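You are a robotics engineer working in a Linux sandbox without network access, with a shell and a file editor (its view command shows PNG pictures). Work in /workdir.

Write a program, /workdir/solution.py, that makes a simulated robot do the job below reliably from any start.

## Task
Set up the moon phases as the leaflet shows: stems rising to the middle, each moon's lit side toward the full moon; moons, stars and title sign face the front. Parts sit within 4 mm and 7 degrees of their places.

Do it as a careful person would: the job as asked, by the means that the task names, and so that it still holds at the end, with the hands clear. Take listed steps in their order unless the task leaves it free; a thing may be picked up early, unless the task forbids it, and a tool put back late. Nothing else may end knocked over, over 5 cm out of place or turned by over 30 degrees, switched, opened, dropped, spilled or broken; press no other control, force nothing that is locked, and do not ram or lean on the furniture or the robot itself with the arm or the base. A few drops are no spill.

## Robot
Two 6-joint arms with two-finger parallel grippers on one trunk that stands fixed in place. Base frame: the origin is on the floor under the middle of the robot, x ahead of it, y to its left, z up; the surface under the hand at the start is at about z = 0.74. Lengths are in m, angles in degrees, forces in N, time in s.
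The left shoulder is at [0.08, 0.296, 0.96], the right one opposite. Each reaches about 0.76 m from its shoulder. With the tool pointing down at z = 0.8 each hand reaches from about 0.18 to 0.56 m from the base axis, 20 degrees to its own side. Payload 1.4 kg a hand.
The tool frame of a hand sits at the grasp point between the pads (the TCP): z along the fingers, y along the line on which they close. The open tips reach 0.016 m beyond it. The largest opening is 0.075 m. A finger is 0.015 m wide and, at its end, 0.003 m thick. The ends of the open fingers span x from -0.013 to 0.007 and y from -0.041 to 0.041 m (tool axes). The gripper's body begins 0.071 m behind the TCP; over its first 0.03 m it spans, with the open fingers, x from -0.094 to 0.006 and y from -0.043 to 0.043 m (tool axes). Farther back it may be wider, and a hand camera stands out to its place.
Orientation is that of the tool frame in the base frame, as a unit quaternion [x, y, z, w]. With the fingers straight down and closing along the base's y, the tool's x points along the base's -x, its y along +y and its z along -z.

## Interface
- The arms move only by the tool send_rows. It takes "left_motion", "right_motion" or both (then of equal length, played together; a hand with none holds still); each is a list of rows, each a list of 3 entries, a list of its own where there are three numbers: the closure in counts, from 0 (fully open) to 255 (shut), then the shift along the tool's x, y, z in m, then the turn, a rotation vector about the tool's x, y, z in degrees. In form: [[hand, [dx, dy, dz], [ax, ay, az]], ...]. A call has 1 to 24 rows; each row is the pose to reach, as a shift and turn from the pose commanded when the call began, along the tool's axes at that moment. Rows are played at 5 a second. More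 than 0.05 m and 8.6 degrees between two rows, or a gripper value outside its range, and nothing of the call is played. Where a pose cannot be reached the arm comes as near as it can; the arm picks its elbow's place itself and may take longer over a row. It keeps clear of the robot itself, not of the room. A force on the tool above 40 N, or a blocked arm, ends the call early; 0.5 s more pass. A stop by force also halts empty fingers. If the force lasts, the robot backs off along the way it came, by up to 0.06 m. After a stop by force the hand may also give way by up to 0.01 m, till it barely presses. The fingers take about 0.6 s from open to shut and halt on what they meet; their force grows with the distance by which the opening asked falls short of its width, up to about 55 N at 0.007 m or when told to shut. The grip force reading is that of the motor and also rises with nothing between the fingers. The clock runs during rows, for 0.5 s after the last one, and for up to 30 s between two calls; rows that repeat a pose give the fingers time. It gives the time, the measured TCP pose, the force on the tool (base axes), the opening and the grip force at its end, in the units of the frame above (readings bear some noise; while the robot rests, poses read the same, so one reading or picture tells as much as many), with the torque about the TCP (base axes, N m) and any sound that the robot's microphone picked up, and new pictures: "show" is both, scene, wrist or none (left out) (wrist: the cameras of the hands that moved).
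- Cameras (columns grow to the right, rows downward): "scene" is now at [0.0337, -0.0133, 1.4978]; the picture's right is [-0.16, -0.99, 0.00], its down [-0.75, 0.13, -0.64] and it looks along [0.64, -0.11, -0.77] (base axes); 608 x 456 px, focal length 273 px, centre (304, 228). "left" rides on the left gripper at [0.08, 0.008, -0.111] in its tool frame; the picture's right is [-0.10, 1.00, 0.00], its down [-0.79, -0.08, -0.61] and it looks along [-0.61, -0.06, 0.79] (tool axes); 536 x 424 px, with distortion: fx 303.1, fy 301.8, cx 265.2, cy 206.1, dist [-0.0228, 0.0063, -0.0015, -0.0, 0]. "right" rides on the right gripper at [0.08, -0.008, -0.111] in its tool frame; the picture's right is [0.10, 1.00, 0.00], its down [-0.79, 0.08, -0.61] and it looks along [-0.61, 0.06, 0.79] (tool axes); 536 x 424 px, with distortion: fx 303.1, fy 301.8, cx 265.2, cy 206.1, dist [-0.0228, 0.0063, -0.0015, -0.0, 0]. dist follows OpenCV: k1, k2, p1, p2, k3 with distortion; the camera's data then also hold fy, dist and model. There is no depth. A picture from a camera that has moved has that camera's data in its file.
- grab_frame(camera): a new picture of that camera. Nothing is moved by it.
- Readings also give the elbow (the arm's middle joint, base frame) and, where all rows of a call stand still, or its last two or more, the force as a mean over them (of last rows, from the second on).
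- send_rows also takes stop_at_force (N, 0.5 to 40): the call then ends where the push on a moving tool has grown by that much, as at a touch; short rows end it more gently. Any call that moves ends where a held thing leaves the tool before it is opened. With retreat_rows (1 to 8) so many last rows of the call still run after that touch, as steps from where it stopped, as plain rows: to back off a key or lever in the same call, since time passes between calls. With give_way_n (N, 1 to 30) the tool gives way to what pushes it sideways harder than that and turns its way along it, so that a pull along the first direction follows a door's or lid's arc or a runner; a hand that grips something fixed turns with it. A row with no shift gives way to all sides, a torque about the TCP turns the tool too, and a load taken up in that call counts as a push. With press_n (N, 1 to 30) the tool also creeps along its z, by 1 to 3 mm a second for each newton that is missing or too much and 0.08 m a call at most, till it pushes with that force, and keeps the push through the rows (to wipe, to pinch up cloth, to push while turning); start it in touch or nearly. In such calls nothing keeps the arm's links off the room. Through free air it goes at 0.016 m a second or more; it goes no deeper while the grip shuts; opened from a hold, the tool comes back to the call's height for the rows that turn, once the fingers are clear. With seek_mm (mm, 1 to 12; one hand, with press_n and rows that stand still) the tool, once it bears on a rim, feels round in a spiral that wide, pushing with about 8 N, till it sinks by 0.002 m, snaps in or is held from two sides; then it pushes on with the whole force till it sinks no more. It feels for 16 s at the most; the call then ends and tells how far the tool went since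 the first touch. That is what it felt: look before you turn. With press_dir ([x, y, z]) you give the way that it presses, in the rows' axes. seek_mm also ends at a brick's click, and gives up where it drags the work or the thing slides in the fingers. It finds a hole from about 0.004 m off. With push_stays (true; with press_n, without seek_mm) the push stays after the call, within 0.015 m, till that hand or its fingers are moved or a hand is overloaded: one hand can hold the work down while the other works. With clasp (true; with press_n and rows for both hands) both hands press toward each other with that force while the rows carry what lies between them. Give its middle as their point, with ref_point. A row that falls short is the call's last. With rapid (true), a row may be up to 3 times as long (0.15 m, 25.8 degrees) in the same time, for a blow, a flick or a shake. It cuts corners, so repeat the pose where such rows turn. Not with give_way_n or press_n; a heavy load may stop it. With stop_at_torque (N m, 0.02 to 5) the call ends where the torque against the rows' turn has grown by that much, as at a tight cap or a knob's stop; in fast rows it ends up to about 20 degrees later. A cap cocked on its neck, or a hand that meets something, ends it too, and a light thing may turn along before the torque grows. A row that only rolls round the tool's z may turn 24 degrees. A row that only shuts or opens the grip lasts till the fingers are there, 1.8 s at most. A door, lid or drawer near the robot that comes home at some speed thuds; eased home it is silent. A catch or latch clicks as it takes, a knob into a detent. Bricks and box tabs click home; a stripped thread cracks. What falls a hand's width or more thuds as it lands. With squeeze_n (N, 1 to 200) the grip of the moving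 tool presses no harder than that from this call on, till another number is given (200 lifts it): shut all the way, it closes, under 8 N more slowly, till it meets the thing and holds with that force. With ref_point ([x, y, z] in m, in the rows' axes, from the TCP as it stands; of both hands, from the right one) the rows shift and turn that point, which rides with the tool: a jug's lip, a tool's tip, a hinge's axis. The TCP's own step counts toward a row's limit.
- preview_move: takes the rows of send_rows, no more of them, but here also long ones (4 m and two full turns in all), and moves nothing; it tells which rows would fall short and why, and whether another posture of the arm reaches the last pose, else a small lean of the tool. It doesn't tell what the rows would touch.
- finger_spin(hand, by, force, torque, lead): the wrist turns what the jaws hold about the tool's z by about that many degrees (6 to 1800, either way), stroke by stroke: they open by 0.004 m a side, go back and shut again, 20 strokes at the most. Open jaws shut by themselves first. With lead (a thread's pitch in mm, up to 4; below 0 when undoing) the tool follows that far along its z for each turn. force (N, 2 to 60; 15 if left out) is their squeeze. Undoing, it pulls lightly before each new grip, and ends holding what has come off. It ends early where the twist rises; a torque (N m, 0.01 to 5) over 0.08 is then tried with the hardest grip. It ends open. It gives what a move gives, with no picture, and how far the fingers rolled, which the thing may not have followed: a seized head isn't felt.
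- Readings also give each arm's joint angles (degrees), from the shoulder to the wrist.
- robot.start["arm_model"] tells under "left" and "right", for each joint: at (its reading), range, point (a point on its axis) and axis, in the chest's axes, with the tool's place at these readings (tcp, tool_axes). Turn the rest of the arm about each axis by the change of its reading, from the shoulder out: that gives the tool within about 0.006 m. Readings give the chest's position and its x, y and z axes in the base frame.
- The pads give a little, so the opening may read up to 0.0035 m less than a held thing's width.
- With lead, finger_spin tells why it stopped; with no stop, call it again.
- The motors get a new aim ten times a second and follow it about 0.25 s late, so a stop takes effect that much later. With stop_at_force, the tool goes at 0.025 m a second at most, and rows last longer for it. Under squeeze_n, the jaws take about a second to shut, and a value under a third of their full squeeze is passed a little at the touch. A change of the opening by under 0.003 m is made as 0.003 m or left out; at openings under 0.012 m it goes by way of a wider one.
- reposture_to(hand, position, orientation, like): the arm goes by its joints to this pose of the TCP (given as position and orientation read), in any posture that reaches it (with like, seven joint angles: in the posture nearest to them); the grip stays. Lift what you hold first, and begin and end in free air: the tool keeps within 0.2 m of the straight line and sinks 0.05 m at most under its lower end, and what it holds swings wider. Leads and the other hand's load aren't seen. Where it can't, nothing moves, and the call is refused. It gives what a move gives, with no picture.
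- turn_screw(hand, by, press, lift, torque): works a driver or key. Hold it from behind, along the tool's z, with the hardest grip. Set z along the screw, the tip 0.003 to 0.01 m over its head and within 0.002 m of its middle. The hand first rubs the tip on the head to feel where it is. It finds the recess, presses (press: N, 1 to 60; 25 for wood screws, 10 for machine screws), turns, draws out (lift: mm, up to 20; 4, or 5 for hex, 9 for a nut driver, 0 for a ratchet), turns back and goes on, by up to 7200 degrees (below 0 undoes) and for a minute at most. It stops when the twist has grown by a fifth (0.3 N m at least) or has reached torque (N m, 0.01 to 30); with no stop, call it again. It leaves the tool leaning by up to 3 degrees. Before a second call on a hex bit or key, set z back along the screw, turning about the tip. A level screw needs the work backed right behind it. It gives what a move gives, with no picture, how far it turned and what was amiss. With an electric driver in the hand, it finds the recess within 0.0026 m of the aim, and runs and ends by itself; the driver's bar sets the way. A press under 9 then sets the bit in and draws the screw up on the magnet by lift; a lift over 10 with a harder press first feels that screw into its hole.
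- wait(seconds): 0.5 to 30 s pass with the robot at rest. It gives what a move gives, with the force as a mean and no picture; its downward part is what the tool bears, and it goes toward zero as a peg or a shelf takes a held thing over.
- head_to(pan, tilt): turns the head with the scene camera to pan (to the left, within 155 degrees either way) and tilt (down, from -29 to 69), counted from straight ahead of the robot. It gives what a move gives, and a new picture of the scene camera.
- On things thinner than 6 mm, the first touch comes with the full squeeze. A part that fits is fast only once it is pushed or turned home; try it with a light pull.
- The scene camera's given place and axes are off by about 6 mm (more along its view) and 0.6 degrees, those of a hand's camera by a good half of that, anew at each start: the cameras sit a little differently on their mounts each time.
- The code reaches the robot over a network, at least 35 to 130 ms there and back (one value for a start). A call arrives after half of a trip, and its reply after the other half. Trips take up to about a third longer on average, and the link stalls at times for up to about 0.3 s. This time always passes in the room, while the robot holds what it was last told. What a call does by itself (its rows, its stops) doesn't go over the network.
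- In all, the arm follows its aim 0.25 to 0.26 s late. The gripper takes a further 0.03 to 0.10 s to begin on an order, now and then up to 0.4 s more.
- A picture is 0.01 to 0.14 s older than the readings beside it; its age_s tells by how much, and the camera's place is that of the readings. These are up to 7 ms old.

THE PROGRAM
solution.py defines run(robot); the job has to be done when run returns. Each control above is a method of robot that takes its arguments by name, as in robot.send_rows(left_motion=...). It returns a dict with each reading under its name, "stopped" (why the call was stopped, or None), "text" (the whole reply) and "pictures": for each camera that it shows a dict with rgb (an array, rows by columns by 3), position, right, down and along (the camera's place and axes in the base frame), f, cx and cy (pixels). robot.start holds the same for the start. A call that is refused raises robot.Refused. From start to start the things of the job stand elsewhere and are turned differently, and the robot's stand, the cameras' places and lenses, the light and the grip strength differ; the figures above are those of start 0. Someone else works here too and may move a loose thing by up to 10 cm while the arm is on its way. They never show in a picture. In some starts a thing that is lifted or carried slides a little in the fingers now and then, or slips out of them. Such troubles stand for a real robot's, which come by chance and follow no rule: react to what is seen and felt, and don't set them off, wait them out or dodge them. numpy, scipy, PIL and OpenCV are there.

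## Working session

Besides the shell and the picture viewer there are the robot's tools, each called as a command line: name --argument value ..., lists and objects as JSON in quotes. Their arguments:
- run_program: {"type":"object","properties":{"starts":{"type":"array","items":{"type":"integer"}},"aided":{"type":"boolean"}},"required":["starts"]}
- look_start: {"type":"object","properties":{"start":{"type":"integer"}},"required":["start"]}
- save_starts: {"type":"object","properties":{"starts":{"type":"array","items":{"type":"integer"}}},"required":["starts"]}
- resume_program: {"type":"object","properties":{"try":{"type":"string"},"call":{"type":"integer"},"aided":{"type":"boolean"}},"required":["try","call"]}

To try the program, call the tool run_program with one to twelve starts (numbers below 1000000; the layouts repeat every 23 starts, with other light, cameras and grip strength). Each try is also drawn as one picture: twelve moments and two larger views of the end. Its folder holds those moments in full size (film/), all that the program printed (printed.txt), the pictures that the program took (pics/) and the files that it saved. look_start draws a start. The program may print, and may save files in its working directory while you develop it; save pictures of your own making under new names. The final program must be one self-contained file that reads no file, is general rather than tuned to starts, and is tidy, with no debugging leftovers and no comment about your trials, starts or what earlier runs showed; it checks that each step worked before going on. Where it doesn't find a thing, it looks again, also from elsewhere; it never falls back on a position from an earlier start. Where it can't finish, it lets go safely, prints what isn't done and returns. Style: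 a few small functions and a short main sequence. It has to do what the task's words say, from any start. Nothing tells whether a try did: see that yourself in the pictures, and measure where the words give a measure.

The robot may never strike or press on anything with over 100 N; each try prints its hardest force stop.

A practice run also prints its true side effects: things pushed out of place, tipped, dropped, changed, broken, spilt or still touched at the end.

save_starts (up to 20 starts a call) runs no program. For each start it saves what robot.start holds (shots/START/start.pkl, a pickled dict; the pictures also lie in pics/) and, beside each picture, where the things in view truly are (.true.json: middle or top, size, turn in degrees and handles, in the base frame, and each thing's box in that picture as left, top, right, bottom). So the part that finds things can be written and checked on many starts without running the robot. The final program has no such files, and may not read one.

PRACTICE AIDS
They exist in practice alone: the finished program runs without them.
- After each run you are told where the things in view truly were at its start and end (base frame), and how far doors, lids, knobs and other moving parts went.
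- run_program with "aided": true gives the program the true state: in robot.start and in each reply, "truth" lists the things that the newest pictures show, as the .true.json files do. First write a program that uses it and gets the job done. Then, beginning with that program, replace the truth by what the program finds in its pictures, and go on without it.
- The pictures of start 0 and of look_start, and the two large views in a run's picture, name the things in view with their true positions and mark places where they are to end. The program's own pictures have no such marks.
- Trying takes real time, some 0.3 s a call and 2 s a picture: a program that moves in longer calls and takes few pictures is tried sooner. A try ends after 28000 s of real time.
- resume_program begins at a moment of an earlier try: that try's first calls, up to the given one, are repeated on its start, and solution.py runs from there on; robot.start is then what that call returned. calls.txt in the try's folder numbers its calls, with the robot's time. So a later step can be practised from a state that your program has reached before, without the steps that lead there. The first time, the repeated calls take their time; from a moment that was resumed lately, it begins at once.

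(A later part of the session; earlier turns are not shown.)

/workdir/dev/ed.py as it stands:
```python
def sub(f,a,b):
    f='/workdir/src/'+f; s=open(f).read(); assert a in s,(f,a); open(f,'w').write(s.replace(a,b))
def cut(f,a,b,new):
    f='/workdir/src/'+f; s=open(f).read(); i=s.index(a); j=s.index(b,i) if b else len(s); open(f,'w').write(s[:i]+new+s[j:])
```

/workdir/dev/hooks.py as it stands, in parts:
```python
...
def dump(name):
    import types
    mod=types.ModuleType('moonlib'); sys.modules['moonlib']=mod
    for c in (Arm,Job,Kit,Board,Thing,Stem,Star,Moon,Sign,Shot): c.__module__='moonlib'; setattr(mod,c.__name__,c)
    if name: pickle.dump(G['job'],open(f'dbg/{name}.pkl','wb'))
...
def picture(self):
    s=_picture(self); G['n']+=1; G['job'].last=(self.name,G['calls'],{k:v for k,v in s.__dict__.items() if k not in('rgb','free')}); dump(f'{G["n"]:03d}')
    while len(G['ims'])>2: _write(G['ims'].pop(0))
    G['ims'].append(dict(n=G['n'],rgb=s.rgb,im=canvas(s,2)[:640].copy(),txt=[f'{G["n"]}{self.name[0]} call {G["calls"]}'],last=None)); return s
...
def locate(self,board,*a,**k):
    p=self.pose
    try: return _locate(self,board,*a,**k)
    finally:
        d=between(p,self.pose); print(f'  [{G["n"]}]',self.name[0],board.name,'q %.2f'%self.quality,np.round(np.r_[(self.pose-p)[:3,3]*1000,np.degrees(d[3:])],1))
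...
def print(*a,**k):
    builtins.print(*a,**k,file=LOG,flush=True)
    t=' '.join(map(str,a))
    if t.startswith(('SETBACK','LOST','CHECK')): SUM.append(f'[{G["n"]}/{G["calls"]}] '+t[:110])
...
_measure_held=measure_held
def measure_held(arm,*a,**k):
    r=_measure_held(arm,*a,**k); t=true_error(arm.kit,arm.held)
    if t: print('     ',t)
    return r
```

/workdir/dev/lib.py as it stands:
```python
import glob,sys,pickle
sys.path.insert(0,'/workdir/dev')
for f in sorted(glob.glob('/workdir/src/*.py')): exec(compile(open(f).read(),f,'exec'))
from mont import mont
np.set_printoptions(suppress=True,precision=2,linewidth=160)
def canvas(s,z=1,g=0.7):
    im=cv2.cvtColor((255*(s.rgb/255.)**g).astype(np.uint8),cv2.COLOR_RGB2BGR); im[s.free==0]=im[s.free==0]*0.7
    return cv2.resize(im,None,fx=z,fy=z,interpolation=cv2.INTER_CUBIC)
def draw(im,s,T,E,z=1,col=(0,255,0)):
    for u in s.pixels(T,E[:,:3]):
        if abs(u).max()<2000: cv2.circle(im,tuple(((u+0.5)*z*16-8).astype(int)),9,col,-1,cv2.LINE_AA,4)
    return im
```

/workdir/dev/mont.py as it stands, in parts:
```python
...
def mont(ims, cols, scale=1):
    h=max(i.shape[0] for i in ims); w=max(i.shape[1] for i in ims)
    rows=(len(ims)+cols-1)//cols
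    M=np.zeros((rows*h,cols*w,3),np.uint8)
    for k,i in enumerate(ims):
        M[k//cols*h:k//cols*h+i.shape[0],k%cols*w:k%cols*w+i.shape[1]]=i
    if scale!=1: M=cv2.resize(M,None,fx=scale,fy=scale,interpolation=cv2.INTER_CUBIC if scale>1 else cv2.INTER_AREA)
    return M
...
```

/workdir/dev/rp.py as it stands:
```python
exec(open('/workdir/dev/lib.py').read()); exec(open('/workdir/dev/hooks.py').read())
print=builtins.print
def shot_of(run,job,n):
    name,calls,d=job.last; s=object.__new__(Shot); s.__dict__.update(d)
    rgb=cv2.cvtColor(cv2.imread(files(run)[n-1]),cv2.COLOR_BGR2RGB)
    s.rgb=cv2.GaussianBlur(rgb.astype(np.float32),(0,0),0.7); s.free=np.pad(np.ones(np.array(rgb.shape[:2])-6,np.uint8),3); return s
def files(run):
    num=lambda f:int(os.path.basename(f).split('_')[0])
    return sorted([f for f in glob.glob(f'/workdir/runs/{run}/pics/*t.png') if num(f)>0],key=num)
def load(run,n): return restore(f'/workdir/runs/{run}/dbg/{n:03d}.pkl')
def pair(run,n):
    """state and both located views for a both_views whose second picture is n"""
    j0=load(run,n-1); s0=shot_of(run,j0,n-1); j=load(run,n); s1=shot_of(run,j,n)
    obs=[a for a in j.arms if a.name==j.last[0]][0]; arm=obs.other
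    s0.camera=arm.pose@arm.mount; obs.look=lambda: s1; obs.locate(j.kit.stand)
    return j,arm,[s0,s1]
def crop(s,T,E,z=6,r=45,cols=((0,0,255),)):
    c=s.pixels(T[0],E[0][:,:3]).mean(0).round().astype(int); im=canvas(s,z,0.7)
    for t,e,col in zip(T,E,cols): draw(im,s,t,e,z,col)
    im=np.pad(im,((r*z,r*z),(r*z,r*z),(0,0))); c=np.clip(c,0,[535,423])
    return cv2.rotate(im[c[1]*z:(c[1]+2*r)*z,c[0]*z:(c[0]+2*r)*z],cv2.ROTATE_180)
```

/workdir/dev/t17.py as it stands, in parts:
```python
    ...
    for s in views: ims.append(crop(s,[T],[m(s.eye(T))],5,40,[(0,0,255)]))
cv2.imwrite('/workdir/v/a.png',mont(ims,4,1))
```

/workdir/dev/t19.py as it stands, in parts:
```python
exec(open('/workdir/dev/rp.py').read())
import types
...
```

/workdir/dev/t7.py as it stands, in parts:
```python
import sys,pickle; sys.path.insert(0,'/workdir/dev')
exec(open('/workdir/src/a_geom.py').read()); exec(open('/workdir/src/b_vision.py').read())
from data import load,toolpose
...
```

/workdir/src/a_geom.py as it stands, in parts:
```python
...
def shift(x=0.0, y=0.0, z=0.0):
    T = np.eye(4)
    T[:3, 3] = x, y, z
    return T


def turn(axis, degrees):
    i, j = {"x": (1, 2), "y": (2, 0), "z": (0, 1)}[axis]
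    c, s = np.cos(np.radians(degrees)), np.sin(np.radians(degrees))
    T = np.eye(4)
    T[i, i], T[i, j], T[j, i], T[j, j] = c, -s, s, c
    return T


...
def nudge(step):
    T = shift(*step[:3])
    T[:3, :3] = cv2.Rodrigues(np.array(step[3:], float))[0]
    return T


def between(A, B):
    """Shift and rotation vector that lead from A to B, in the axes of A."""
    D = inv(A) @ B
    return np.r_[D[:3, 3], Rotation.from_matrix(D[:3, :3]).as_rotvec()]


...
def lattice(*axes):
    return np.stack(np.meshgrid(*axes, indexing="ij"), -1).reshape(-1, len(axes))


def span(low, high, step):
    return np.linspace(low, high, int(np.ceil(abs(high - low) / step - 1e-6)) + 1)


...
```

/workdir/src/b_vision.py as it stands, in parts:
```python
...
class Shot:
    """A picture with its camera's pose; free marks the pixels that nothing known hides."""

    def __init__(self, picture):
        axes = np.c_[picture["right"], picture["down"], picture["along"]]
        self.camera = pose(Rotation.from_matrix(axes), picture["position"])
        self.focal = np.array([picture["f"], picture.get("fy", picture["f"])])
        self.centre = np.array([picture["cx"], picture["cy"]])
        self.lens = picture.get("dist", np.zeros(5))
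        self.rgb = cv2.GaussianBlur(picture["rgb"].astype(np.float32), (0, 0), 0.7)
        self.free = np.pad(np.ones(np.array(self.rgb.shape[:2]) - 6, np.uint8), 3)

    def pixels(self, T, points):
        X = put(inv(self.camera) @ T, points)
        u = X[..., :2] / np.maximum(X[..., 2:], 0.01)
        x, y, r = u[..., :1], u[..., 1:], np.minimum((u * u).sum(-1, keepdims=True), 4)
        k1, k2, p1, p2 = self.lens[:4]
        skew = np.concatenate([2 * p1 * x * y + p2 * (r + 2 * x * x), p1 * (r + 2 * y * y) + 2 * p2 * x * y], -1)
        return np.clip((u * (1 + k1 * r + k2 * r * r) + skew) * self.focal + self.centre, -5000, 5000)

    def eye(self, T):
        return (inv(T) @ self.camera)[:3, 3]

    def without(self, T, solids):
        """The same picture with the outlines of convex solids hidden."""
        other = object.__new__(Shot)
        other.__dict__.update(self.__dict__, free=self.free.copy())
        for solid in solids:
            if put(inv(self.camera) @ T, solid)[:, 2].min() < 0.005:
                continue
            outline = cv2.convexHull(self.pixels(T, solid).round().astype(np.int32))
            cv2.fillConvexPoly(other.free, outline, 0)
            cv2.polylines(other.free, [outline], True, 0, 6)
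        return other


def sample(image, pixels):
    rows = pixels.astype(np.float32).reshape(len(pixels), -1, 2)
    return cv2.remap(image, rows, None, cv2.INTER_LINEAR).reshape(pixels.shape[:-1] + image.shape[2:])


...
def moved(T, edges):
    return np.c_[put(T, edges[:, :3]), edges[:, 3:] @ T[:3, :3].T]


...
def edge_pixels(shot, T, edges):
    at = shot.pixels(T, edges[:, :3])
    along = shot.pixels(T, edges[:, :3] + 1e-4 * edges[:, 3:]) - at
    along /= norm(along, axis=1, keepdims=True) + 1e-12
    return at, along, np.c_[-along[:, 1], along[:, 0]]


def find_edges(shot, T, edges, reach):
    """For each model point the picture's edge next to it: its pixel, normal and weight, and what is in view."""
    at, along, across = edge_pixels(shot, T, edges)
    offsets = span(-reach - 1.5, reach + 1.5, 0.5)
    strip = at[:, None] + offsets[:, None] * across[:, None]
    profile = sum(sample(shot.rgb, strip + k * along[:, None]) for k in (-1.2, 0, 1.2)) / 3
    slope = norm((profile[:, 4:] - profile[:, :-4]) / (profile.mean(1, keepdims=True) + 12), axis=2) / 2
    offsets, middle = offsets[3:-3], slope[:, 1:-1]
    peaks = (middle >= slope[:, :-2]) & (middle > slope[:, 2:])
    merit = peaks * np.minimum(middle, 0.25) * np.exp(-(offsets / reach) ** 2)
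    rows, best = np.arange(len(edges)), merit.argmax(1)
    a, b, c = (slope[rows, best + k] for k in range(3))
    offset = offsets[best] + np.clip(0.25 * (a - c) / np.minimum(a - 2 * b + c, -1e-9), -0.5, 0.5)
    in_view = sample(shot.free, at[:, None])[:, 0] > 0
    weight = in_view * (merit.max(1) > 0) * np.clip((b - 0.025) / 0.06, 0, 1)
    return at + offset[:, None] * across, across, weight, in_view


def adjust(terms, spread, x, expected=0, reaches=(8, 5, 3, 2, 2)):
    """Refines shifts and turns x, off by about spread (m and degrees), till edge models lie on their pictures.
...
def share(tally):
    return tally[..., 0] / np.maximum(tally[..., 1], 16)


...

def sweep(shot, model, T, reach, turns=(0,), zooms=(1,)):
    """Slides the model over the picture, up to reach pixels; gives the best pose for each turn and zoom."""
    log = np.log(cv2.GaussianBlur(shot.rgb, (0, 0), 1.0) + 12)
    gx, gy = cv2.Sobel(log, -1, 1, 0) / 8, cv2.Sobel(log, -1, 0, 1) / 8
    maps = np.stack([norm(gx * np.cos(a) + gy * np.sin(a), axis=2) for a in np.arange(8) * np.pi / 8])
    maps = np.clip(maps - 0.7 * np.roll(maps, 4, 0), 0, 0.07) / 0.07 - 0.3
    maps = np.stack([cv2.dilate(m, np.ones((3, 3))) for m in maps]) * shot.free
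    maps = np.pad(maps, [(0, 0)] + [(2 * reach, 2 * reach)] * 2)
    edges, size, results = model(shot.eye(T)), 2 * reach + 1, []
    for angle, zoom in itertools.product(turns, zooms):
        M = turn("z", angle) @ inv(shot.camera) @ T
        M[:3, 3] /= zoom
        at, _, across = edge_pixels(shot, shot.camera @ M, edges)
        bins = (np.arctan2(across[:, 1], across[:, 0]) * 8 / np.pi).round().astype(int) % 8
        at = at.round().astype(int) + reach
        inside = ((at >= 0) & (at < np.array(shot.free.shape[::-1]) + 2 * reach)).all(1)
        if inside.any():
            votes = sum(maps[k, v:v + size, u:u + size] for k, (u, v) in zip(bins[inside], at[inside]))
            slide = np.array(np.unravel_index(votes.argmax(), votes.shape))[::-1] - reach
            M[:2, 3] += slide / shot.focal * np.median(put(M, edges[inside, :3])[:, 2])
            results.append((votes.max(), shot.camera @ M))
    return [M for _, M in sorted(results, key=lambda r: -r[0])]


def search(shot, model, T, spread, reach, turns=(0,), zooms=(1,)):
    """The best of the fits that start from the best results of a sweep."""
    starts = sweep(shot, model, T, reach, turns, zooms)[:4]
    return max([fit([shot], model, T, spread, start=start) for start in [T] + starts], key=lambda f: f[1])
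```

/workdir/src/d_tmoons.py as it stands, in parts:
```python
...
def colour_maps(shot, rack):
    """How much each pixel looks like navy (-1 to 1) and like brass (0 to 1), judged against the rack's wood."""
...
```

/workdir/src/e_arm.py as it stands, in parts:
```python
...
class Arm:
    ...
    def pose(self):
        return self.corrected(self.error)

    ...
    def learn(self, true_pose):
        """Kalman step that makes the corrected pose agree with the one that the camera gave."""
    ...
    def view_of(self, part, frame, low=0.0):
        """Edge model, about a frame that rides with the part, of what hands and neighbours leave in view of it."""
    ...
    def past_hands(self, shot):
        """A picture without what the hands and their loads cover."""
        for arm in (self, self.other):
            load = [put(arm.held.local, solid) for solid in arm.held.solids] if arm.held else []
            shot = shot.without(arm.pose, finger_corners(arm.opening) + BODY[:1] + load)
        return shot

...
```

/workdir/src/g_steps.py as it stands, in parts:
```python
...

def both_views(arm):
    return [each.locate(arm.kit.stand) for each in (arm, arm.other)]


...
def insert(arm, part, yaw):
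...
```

resume_program --try "029_start17" --call 208 --aided true

```text
start 17: the program ran to its end; ended at 335 s after 2 calls; force stops 0; side effects: moon stem4 is still touched; picture: runs/032_start17/film.png
truly, at the start (base frame, m): slate stand middle [0.284, 0.096, 0.753], turned -96.0 degrees; shortest stem middle [0.472, -0.322, 0.769], turned 85.0 degrees; crescent moon middle [0.439, 0.317, 0.783], turned -90.0 degrees; short stem middle [0.541, -0.272, 0.78], turned 85.0 degrees; half moon middle [0.556, 0.393, 0.783], turned 2.0 degrees; tall stem middle [0.597, -0.387, 0.791], turned 85.0 degrees; gibbous moon middle [0.366, 0.399, 0.783], turned 19.0 degrees; tallest stem middle [0.601, -0.332, 0.802], turned 85.0 degrees; full moon middle [0.498, 0.387, 0.783], turned -90.0 degrees; tall stem middle [0.532, -0.382, 0.791], turned 85.0 degrees; gibbous moon middle [0.499, 0.307, 0.783], turned 90.0 degrees; short stem middle [0.606, -0.278, 0.78], turned 85.0 degrees; half moon middle [0.379, 0.306, 0.783], turned 90.0 degrees; shortest stem middle [0.476, -0.267, 0.769], turned 85.0 degrees; crescent moon middle [0.429, 0.384, 0.783], turned 8.0 degrees; star pin middle [0.467, -0.376, 0.772], turned -95.0 degrees
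truly, at the end (base frame, m): slate stand middle [0.318, 0.018, 0.753], turned -93.0 degrees; shortest stem middle [0.471, -0.321, 0.769], turned 85.0 degrees; crescent moon middle [0.439, 0.317, 0.783], turned -90.0 degrees; short stem middle [0.541, -0.272, 0.78], turned 85.0 degrees; half moon middle [0.556, 0.393, 0.783], turned 2.0 degrees; tall stem middle [0.596, -0.387, 0.791], turned 85.0 degrees; gibbous moon middle [0.366, 0.399, 0.783], turned 19.0 degrees; tallest stem middle [0.406, 0.03, 0.744], turned -27.0 degrees; full moon middle [0.498, 0.387, 0.783], turned -90.0 degrees; tall stem middle [0.326, -0.029, 0.824], turned 137.0 degrees; half moon middle [0.379, 0.306, 0.783], turned 90.0 degrees; shortest stem middle [0.476, -0.267, 0.769], turned 85.0 degrees; crescent moon middle [0.429, 0.384, 0.783], turned 8.0 degrees; star pin middle [0.466, -0.376, 0.772], turned -95.0 degrees; star pin middle [0.536, -0.327, 0.772], turned -95.0 degrees; title sign middle [0.377, -0.113, 0.76], turned -96.0 degrees
[('slate stand', [0.318, 0.018, 0.753], -93.0, 0), ('shortest stem', [0.471, -0.321, 0.769], 85.0, 0), ('short stem', [0.541, -0.272, 0.78], 85.0, 0), ('tall stem', [0.596, -0.387, 0.791], 85.0, 0), ('tallest stem', [0.406, 0.03, 0.744], -27.0, 90), ('tall stem', [0.326, -0.029, 0.824], 137.0, 1), ('short stem', [0.605, -0.278, 0.78], 85.0, 0), ('shortest stem', [0.476, -0.267, 0.769], 85.0, 0)]
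TRUE 94 mm stem [-2.7  0.7  8.9] tilt 1 vs 0.3
[[-0.05  1.    0.    0.31]
 [-1.   -0.05  0.    0.01]
 [ 0.    0.    1.    0.74]
 [ 0.    0.    0.    1.  ]] [[ 0.8  -0.61 -0.    0.32]
 [ 0.61  0.8  -0.   -0.03]
 [ 0.   -0.    1.    0.77]
 [ 0.    0.    0.    1.  ]]
```

```bash
cd /workdir; python - <<'E'
import sys; sys.path.insert(0,'dev')
from ed import *
sub('b_vision.py','''    """A picture with its camera's pose; free marks the pixels that nothing known hides."""
''','''    """A picture with its camera's pose. free marks the pixels that nothing known hides, likely those where edges count."""
''')
sub('b_vision.py','''np.uint8), 3)

    def pixels''','''np.uint8), 3)
        self.likely = np.ones(self.free.shape, np.float32)

    def changed(self, **changes):
        other = object.__new__(Shot)
        other.__dict__.update(self.__dict__, **changes)
        return other

    def pixels''')
sub('b_vision.py','''        other = object.__new__(Shot)
        other.__dict__.update(self.__dict__, free=self.free.copy())
        for solid''','''        other = self.changed(free=self.free.copy())
        for solid''')
sub('b_vision.py','''    peaks = (middle >= slope[:, :-2]) & (middle > slope[:, 2:])
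''','''    peaks = (middle >= slope[:, :-2]) & (middle > slope[:, 2:]) & (sample(shot.likely, strip[:, 3:-3]) > 0.5)
''')
cut('b_vision.py','def sweep(','def search(','''def edge_maps(shot):
    """For eight directions, how much each pixel speaks for or against an edge."""
    log = np.log(cv2.GaussianBlur(shot.rgb, (0, 0), 1.0) + 12)
    gx, gy = cv2.Sobel(log, -1, 1, 0) / 8, cv2.Sobel(log, -1, 0, 1) / 8
    maps = np.stack([norm(gx * np.cos(a) + gy * np.sin(a), axis=2) for a in np.arange(8, dtype=np.float32) * np.pi / 8])
    maps = np.clip(maps - 0.7 * np.roll(maps, 4, 0), 0, 0.07) / 0.07 * shot.likely - 0.3
    return np.stack([cv2.dilate(m, np.ones((3, 3))) for m in maps]) * shot.free


def edge_cells(shot, T, edges):
    """Where edge points fall in the edge maps: direction, row and column."""
    at, _, across = edge_pixels(shot, T, edges)
    return np.c_[(np.arctan2(across[:, 1], across[:, 0]) * 8 / np.pi).round() % 8, at[:, ::-1].round()].astype(int)


def votes(shot, edges, poses):
    """How well the edges lie on the picture's in each of many poses."""
    maps = edge_maps(shot)
    cells = edge_cells(shot, np.eye(4), np.vstack([moved(T, edges) for T in poses])).clip(0, np.array(maps.shape) - 1)
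    return maps[tuple(cells.T)].reshape(len(poses), -1).sum(1)


def sweep(shot, model, T, reach, turns=(0,), zooms=(1,)):
    """Slides the model over the picture, up to reach pixels; gives the best pose for each turn and zoom."""
    maps = np.pad(edge_maps(shot), [(0, 0)] + [(2 * reach, 2 * reach)] * 2)
    edges, size, results = model(shot.eye(T)), 2 * reach + 1, []
    for angle, zoom in itertools.product(turns, zooms):
        M = turn("z", angle) @ inv(shot.camera) @ T
        M[:3, 3] /= zoom
        cells = edge_cells(shot, shot.camera @ M, edges) + [0, reach, reach]
        inside = ((cells >= 0) & (cells < np.array(maps.shape) - [0, 2 * reach, 2 * reach])).all(1)
        if inside.any():
            total = sum(maps[k, v:v + size, u:u + size] for k, v, u in cells[inside])
            slide = np.array(np.unravel_index(total.argmax(), total.shape))[::-1] - reach
            M[:2, 3] += slide / shot.focal * np.median(put(M, edges[inside, :3])[:, 2])
            results.append((total.max(), shot.camera @ M))
    return [M for _, M in sorted(results, key=lambda r: -r[0])]


''')
cut('g_steps.py','def measure_held(','def both_views','''def picked_out(part, views, board):
    """The pictures for finding a part; a stem has so few marks that only edges next to brass are to count."""
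    if not isinstance(part, Stem):
        return views
    return [shot.changed(likely=cv2.dilate(colour_maps(shot, board)[..., 1], np.ones((3, 3)))) for shot in views]


def measure_held(arm, views, low=0.0):
    """Refines the poses of a hand and of its load, which can only have slid or turned between the pads.

    views are the pictures of this hand and of the other. Tells whether the other sees the load as believed.
    """
    part, stand = arm.held, arm.kit.stand
    pads, (own, side) = arm.pose @ shift(z=0.006), picked_out(part, views, stand)
    to_part, to_stand, model = inv(pads) @ part.pose, inv(pads) @ stand.pose, arm.view_of(part, pads, low)
    terms = [(side, model, lambda x: pads @ nudge(x[:6]) @ nudge(x[6:])),
             (own, model, lambda x: pads @ nudge(x[6:])),
             (arm.past_hands(views[0]), arm.kit.model(stand), lambda x: pads @ inv(nudge(x[:6])) @ to_stand)]
    spread = [0.006, 0.006, 0.006, 1.5, 1.5, 1.5, 0.0015, 0.0007, 0.0015, 1, 2, 1]
    x, tally = adjust(terms, spread, np.zeros(12))
    if share(tally[:2]).min() < 0.75 and not low:
        slips = lattice(span(-0.012, 0.012, 0.0015), [0], span(-0.015, 0.015, 0.0015), [0], span(-0.3, 0.3, 0.04), [0])
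        poses = [pads @ nudge(slip) for slip in slips]
        total = sum(votes(view, model(view.eye(pads)), poses) for view in (own, side)) - 200 * norm(slips[:, :3], axis=1)
        start = np.r_[np.zeros(6), slips[total.argmax()]]
        other = adjust(terms, spread, start, start, (4, 3, 2, 2))
        if share(other[1]).sum() > share(tally).sum() + 0.12:
            x, tally = other
    arm.log(f"hand {share(tally).round(2)} {tally[0, 1]}", x[:6])
    arm.log("held", x[6:])
    arm.learn(pads @ nudge(x[:6]) @ shift(z=-0.006))
    views[0].camera, part.local = arm.pose @ arm.mount, shift(z=0.006) @ nudge(x[6:]) @ to_part
    return tally[0, 0] > 0.45 * tally[0, 1] - 3


''')
s=open('dev/rp.py').read()
s=s.replace("np.uint8),3); return s","np.uint8),3); s.likely=np.ones(s.free.shape,np.float32); return s"); open('dev/rp.py','w').write(s)
s=open('dev/hooks.py').read()
s=s.replace("('rgb','free')","('rgb','free','likely')"); open('dev/hooks.py','w').write(s)
E
cat > /tmp/r.py <<'E'
exec(open('/workdir/dev/rp.py').read())
import io,contextlib,time
run=sys.argv[1]; ims=[]
for n in map(int,sys.argv[2:]):
    with contextlib.redirect_stdout(io.StringIO()): j,arm,views=pair(run,n)
    p=arm.held; T0=p.pose; t=time.time(); ok=measure_held(arm,views); print(n,ok,time.time()-t)
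    for s in picked_out(p,views,j.kit.stand):
        m=arm.view_of(p,p.pose)(s.eye(p.pose)); s=s.changed(free=(s.likely>0.5).astype(np.uint8))
        ims.append(crop(s,[T0,p.pose],[m,m],3,60,((0,0,255),(0,255,0))))
cv2.imwrite('/workdir/v/a.png',mont(ims[::2]+ims[1::2],len(ims)//2,1))
E
python /tmp/r.py 029_start17 24 27 33 55 57
```

```text
  [0] r hand [0.82 0.74 0.74] 44.0 [-0.1 -0.3 -0.1 -0.1  0.1  0.1]
  [0] r held [ 10.8  -0.    3.3   0.1 -10.8  -0. ]
24 True 0.42887330055236816
  [0] r hand [0.32 0.9  0.82] 47.0 [ 0.5 -0.2 -0.4  0.1 -0.1 -0. ]
  [0] r held [-0.4  0.1 -0.5 -0.1 -2.7  0. ]
27 False 0.39972949028015137
  [0] r hand [0.51 0.5  0.86] 47.0 [ 0.1  0.1  0.1  0.1 -0.1 -0. ]
  [0] r held [ 4.7 -0.2 -7.5 -0.5 -1.7  0.2]
33 True 0.409496545791626
  [0] r hand [0.58 0.78 0.74] 43.0 [ 0.6 -0.5 -0.2  0.  -0.1 -0. ]
  [0] r held [ 0.6 -0.  -4.  -0.2 -4.3  0.1]
55 True 0.3977208137512207
  [0] r hand [0.62 0.61 0.74] 47.0 [ 0.5 -0.9 -0.3 -0.1  0.1  0. ]
  [0] r held [ 4.  -0.3 -8.3 -0.5 -7.1  0.1]
57 True 0.41085124015808105
```

View /workdir/v/a.png

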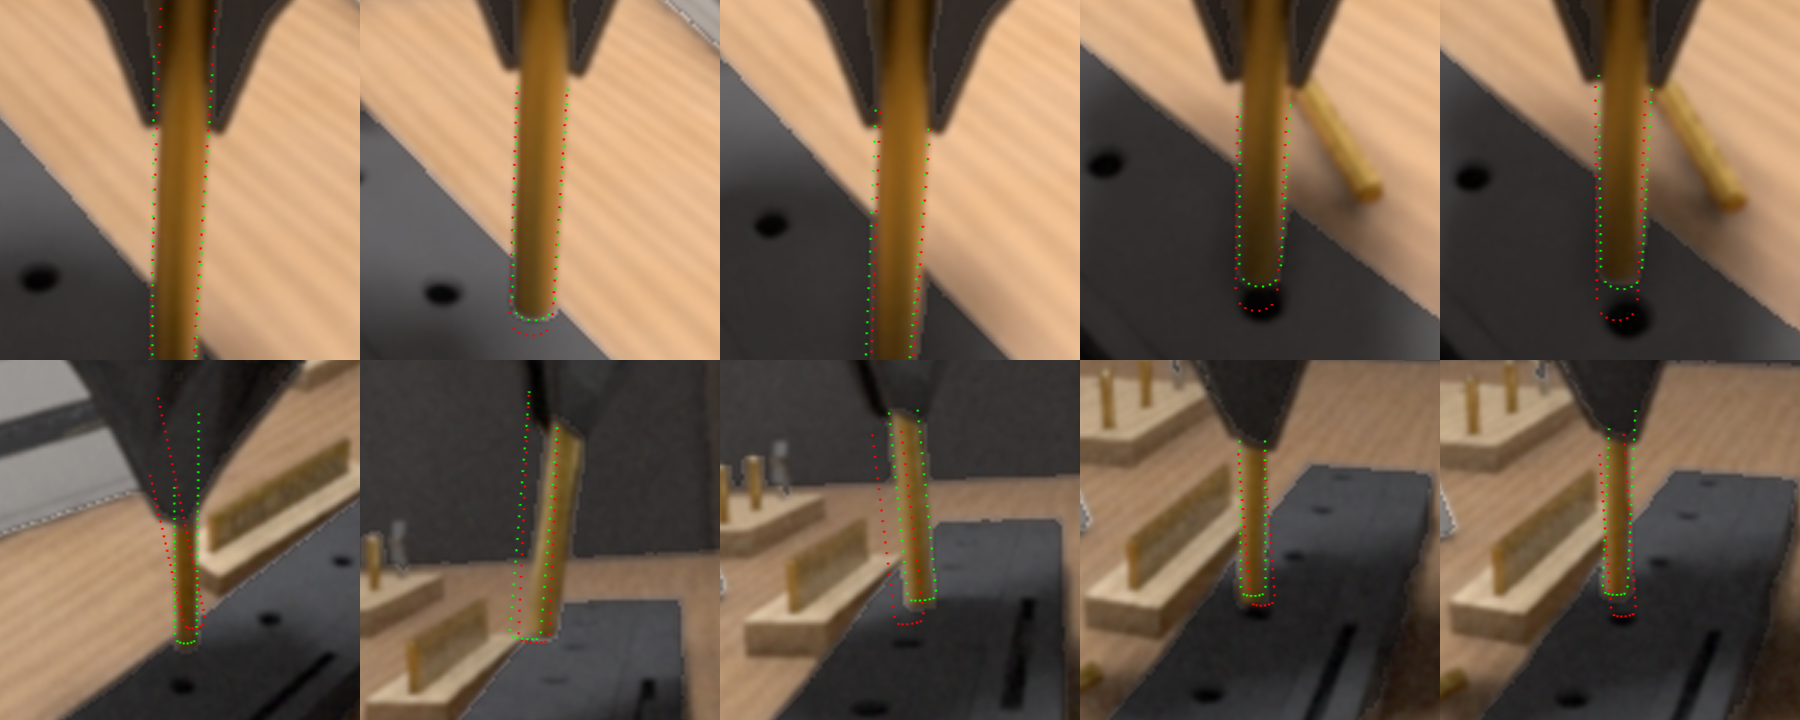

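```bash
cd /workdir; cat > /tmp/r2.py <<'E'
exec(open('/workdir/dev/rp.py').read())
import io,contextlib,time
run=sys.argv[1]; ims=[]
j,arm,views=pair(run,int(sys.argv[2])); S=j.kit.stand
for s in views:
    m=j.kit.model(S); E=m(s.eye(S.pose)); im=canvas(s,4,0.6); draw(im,s,S.pose,E,4,(0,255,0))
    p=arm.held; draw(im,s,p.pose,arm.view_of(p,p.pose)(s.eye(p.pose)),4,(0,0,255))
    print((inv(S.pose)@s.camera)[:3,3], s.focal,s.centre,s.lens)
    ims.append(cv2.rotate(im,cv2.ROTATE_180)[700:,500:1500])
cv2.imwrite('/workdir/v/a.png',mont(ims,2,1))
E
python /tmp/r2.py 029_start17 27
```

```text
  [0] l stand q 0.75 [-1.4 -2.2 -2.5 -1.3 -1.1  2.2]
[ 0.09 -0.09  0.17] [303.1 301.8] [265.2 206.1] [-0.02  0.01 -0.   -0.    0.  ]
[-0.24 -0.04  0.1 ] [303.1 301.8] [265.2 206.1] [-0.02  0.01 -0.   -0.    0.  ]
```

View /workdir/v/a.png

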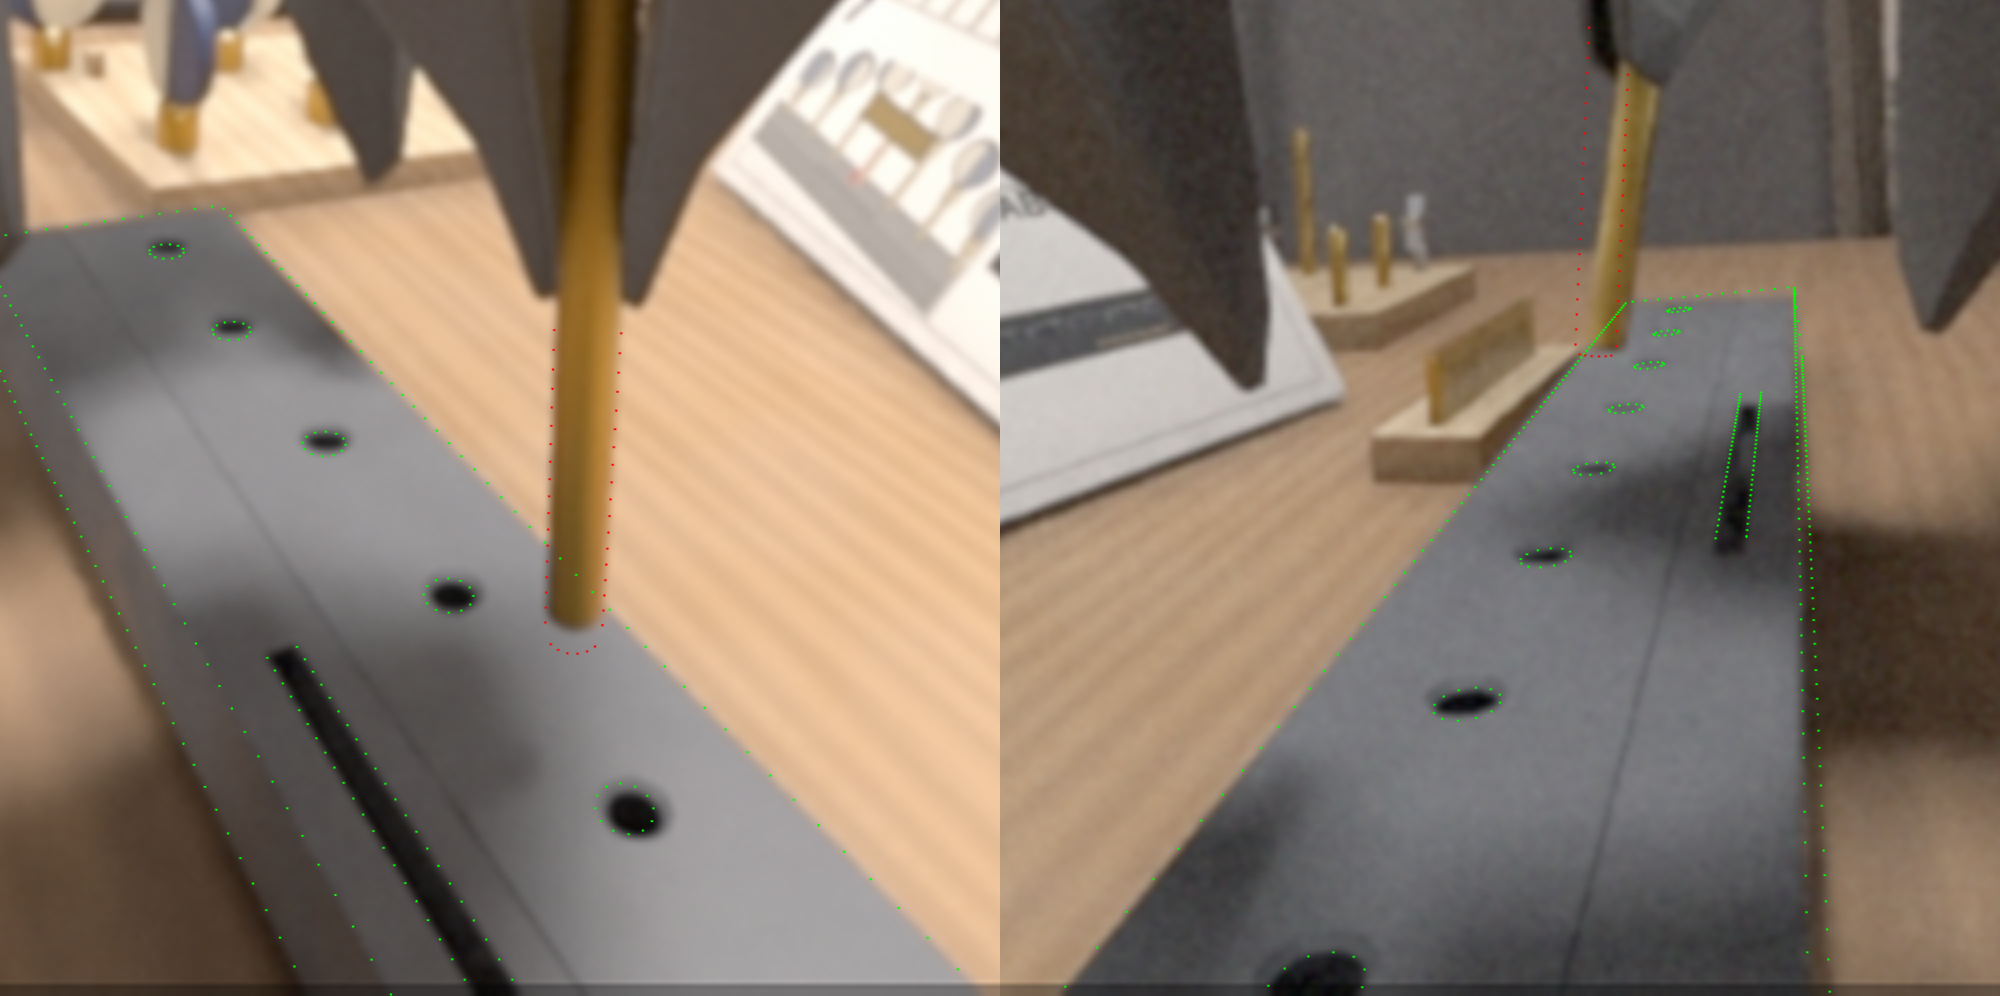

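```bash
cd /workdir; cat > dev/b1.py <<'E'
# collects the first stand pictures after long moves
exec(open('/workdir/dev/rp.py').read())
import re
cases=[]
for run in sorted(glob.glob('/workdir/runs/02[89]*')):
    r=os.path.basename(run); last={}
    if r in('028_start14','028_start4','028_start6'): continue
    F=files(r); 
    for l in open(run+'/dbg/log.txt'):
        if 'SETBACK' in l and 'not where' in l: break
        m=re.match(r'\s+\[(\d+)\] (.) (stand|stem rack|moon rack|slotted block) q ([\d.]+)',l)
        if not m: continue
        n=int(m[1]); j=load(r,n); a=[a for a in j.arms if a.name[0]==m[2]][0]
        if m[3]=='stand' and (m[2] not in last or norm(between(last[m[2]],a.read)[:3])>0.06): cases.append((r,n,m[2],float(m[4])))
        last[m[2]]=a.read
    print(r,len(F),n,len(cases))
pickle.dump(cases,open('/workdir/v/cases.pkl','wb'))
E
python dev/b1.py
cat > /tmp/r3.py <<'E'
exec(open('/workdir/dev/rp.py').read())
ims=[]
for r,n in (('028_start1',60),('029_start17',25),('029_start12',100)):
    j=load(r,n); s=shot_of(r,j,n); a=[a for a in j.arms if a.name==j.last[0]][0]; a.look=lambda:s; a.locate(j.kit.stand)
    S=j.kit.stand.pose
    g=lattice(np.arange(0.045,-0.07,-0.0002),np.arange(-0.23,0.23,0.0002),[STAND_TOP])[:,[1,0,2]].reshape(-1,2300,3)
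    im=sample(s.rgb,s.pixels(S,g)); im=cv2.cvtColor((255*(im/255)**0.6).astype(np.uint8),cv2.COLOR_RGB2BGR)
    for e in j.kit.stand.edges(np.array([0,0,1.])): cv2.circle(im,(int((e[0]+0.23)/0.0002),int((0.045-e[1])/0.0002)),2,(0,255,0),-1)
    ims.append(im[:460,300:2100])
cv2.imwrite('/workdir/v/a.png',np.vstack(ims))
E
python /tmp/r3.py
```

```text
028_start1 313 310 45
028_start11 349 346 90
028_start15 339 336 139
029_start12 323 320 186
029_start14 199 199 213
029_start17 177 45 218
029_start22 157 157 237
029_start4 305 305 274
029_start6 236 236 306
  [0] r stand q 0.81 [0.4 0.2 0.1 0.  0.  0. ]
  [0] r stand q 0.88 [-15.9   9.1  -0.9   4.7  -6.3  -1.3]
  [0] l stand q 0.75 [ 0.9 -1.   0.5 -0.9 -0.2  0.7]
```

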